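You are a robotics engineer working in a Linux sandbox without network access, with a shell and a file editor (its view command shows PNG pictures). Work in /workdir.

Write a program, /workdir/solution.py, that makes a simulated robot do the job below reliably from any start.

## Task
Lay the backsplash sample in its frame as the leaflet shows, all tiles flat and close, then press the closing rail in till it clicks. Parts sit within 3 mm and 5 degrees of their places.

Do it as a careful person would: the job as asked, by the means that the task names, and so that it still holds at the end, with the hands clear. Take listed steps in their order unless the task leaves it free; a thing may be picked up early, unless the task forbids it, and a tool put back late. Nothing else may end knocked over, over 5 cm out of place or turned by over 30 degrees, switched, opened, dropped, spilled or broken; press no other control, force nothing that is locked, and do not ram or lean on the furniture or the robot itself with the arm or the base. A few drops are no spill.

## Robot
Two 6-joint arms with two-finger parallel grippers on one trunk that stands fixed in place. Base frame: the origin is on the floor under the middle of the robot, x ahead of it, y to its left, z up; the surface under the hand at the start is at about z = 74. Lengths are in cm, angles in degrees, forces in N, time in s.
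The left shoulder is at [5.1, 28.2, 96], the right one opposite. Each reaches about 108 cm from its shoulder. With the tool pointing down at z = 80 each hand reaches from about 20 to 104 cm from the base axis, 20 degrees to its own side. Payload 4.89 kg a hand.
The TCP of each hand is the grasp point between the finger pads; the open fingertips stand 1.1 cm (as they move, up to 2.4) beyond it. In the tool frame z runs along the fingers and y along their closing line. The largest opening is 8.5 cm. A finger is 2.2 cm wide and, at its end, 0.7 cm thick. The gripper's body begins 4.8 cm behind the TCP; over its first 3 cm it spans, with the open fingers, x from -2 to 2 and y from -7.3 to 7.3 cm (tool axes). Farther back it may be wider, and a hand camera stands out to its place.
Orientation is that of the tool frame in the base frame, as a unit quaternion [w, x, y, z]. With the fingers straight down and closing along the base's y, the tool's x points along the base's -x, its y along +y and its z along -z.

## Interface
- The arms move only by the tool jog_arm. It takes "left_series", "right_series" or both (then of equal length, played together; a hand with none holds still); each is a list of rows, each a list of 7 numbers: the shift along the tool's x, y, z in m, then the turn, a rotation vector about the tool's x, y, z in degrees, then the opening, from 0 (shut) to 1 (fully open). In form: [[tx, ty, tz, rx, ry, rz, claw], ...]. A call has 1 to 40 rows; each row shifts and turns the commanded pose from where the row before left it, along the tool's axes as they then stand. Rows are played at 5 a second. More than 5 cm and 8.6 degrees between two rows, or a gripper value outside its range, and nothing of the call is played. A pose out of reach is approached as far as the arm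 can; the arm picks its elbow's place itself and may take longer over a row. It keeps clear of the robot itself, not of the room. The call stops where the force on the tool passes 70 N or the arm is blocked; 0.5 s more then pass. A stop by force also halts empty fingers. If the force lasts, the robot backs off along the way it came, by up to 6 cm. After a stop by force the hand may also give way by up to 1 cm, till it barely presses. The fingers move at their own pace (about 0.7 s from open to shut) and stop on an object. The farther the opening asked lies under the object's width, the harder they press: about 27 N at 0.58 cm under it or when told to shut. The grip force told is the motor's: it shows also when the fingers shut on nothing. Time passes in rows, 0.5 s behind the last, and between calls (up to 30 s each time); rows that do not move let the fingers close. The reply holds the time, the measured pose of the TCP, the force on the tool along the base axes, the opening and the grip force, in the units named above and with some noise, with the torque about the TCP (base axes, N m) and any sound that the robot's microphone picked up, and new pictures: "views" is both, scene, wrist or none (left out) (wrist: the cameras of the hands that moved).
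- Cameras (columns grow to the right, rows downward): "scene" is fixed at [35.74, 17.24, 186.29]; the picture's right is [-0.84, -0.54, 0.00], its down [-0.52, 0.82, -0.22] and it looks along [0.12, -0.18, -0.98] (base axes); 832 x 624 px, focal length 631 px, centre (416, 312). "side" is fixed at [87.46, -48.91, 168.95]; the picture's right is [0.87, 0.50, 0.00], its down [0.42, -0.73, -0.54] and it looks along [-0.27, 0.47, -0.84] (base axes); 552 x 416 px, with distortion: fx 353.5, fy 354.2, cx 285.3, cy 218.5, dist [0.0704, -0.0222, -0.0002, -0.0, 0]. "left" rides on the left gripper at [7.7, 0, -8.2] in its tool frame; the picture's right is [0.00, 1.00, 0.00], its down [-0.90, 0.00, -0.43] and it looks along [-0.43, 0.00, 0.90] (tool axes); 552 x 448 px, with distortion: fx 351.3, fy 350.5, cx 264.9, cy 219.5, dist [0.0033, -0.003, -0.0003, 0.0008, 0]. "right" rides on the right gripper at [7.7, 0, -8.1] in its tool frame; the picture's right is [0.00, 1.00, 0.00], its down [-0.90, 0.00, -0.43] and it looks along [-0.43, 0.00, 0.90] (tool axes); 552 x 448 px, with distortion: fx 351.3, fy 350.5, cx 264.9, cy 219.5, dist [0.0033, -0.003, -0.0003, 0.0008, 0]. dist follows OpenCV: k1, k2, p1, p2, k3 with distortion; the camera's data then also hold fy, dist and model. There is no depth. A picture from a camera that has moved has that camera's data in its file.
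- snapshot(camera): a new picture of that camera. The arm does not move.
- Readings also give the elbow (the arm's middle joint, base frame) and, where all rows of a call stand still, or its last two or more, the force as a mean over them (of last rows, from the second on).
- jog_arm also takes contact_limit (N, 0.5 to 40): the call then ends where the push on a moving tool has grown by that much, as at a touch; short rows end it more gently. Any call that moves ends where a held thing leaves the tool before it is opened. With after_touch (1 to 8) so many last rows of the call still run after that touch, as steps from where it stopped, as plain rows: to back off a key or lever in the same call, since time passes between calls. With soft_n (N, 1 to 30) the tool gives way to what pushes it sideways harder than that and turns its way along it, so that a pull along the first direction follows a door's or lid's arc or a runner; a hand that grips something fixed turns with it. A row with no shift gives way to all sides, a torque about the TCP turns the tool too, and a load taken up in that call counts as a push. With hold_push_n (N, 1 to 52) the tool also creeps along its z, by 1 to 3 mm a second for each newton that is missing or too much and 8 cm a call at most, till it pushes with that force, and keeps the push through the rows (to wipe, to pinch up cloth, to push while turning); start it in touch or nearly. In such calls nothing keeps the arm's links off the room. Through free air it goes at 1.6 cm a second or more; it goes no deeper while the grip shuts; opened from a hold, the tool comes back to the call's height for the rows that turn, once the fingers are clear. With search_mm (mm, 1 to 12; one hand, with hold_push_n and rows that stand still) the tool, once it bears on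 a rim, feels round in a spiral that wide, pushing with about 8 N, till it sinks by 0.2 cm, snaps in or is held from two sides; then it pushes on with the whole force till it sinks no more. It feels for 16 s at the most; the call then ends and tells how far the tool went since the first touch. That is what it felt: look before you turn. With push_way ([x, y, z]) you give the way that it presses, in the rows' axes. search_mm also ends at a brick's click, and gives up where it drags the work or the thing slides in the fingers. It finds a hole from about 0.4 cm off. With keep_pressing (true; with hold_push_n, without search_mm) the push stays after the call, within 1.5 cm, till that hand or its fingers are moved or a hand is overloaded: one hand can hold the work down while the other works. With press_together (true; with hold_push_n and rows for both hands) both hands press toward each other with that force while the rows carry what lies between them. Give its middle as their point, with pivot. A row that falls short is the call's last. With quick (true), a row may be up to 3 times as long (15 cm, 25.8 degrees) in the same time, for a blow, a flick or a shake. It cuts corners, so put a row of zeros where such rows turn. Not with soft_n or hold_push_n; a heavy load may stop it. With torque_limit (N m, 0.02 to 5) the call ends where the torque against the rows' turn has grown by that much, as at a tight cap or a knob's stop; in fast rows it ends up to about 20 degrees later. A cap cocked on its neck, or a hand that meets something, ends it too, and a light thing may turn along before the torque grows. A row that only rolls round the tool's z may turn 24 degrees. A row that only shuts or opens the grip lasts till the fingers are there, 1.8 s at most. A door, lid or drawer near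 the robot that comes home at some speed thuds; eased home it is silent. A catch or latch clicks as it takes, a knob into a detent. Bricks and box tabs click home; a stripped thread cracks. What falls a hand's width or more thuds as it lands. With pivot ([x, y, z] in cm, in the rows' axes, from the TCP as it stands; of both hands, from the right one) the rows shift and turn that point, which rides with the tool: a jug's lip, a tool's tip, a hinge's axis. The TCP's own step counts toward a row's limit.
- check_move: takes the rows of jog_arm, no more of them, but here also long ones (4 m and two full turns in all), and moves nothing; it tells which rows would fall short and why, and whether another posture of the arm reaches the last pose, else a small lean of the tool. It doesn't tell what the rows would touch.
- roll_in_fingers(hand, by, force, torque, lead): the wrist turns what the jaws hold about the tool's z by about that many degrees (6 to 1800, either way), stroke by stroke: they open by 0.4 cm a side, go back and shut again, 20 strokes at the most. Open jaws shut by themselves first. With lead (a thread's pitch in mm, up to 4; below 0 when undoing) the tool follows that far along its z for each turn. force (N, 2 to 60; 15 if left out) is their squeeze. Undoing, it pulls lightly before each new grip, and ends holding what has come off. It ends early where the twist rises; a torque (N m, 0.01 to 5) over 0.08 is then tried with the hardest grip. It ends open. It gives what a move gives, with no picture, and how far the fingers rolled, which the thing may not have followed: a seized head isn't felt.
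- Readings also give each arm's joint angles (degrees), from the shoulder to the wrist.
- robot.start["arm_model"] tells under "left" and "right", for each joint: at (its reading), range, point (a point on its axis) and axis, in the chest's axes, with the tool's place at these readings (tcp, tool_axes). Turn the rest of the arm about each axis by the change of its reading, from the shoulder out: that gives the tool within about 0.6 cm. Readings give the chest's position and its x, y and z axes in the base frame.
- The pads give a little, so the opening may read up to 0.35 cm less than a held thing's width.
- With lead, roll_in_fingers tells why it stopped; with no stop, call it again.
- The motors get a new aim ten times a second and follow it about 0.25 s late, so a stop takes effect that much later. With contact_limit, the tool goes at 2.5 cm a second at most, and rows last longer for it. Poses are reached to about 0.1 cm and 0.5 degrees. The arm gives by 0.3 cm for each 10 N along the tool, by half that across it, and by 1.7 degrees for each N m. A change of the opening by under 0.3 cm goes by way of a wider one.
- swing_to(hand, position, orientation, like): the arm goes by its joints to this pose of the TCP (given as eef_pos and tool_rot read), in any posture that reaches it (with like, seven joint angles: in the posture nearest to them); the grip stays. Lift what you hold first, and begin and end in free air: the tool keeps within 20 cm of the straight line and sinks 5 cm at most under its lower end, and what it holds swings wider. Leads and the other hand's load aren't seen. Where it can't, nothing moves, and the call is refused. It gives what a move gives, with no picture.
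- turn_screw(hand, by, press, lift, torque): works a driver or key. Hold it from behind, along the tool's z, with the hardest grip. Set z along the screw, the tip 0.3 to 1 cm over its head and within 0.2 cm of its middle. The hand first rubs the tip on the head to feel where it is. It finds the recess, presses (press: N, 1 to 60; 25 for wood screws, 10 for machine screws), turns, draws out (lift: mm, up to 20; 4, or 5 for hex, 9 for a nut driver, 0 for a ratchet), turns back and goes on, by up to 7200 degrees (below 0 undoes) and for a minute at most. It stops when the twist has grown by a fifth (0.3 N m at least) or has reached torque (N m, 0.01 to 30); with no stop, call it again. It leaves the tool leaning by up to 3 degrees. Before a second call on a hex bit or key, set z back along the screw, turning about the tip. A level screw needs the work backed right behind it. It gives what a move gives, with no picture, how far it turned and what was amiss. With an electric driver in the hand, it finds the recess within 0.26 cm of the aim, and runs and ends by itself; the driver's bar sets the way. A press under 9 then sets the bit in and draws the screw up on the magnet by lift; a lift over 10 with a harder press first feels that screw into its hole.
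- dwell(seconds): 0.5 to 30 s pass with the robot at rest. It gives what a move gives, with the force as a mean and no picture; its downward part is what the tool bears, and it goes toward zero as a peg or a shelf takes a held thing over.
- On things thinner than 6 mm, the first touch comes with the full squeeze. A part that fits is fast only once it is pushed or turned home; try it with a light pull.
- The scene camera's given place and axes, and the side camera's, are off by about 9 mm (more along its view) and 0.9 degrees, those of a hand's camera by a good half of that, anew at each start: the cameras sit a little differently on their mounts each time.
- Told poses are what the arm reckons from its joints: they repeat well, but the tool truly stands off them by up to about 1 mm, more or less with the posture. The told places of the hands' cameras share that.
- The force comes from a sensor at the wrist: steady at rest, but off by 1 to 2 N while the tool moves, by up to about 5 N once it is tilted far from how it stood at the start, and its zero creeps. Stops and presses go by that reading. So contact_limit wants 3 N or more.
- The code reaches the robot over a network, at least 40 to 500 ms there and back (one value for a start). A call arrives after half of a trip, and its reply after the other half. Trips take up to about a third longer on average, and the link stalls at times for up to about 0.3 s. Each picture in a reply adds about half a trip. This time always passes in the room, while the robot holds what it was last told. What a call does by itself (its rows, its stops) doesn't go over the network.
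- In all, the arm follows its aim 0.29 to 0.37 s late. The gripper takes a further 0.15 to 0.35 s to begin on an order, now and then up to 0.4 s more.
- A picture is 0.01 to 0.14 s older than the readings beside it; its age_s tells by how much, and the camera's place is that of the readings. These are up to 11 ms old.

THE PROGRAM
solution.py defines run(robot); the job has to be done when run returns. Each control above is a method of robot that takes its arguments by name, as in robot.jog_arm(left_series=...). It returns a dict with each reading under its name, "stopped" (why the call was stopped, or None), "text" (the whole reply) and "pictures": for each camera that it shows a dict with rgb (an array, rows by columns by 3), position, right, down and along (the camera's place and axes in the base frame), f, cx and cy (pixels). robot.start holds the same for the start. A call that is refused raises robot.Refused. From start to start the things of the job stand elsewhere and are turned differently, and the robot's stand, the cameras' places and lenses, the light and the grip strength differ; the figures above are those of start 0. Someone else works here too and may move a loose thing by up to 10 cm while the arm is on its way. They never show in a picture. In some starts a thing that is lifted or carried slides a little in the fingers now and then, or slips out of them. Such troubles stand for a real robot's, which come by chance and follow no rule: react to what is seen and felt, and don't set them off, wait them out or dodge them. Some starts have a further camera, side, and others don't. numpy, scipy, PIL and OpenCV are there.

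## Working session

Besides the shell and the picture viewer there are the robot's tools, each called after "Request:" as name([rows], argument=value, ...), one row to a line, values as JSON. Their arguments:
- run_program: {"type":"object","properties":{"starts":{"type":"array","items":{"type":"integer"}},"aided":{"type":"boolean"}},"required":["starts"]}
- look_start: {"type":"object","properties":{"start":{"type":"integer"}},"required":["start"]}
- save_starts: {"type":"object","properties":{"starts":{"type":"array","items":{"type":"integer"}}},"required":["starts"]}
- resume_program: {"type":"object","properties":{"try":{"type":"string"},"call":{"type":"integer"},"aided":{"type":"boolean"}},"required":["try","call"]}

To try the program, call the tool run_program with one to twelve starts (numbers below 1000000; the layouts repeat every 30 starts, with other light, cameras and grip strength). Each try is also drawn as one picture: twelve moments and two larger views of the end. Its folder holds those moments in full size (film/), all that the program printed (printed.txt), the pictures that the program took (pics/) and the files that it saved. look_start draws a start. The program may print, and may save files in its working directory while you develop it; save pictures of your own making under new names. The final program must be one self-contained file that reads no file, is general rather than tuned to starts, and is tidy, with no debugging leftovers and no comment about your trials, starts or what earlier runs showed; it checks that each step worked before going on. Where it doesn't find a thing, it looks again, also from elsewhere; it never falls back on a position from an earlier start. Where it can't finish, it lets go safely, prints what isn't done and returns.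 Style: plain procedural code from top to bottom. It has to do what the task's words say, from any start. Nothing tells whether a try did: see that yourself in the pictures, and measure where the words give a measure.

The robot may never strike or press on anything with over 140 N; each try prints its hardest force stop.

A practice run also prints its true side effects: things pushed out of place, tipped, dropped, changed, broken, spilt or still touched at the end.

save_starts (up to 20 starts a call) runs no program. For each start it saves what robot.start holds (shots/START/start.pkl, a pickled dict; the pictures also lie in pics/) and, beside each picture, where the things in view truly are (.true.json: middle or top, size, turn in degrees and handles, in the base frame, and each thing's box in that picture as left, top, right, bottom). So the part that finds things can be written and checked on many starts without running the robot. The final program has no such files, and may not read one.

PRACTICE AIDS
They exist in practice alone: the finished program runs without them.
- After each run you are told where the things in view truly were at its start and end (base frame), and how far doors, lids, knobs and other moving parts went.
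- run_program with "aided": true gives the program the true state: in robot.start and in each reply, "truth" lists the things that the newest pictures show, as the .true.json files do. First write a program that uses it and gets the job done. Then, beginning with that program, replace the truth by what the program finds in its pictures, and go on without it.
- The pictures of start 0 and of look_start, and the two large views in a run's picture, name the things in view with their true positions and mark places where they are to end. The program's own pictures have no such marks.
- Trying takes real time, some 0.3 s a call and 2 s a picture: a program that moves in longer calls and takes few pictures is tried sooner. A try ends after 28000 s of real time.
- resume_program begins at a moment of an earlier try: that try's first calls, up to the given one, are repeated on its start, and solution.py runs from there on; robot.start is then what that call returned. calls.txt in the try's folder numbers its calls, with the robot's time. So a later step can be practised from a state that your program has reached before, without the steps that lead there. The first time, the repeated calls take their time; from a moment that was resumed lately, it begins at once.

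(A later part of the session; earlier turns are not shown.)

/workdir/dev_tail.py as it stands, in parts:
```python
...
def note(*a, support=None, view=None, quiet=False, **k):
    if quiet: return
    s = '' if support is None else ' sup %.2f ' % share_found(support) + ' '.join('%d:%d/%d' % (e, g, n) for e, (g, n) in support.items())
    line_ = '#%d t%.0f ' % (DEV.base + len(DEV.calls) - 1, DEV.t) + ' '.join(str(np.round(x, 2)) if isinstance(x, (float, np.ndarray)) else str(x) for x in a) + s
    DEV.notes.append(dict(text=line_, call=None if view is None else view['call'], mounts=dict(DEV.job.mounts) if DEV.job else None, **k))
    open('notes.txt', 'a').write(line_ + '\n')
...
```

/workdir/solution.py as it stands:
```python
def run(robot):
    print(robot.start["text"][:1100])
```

```bash
cd /workdir && cp final_defdb6fc.py solution.py && cmp solution.py runs/039_start531/solution.py && md5sum solution.py && python3 -c "import solution; print(callable(solution.run))" && grep -c "note(\|checkpoint\|true_step\|truth\|open(\|pickle" solution.py; wc -l solution.py
```

```text
defdb6fc1ebbd40c395280fc89b1e379  solution.py
True
0
1474 solution.py
```

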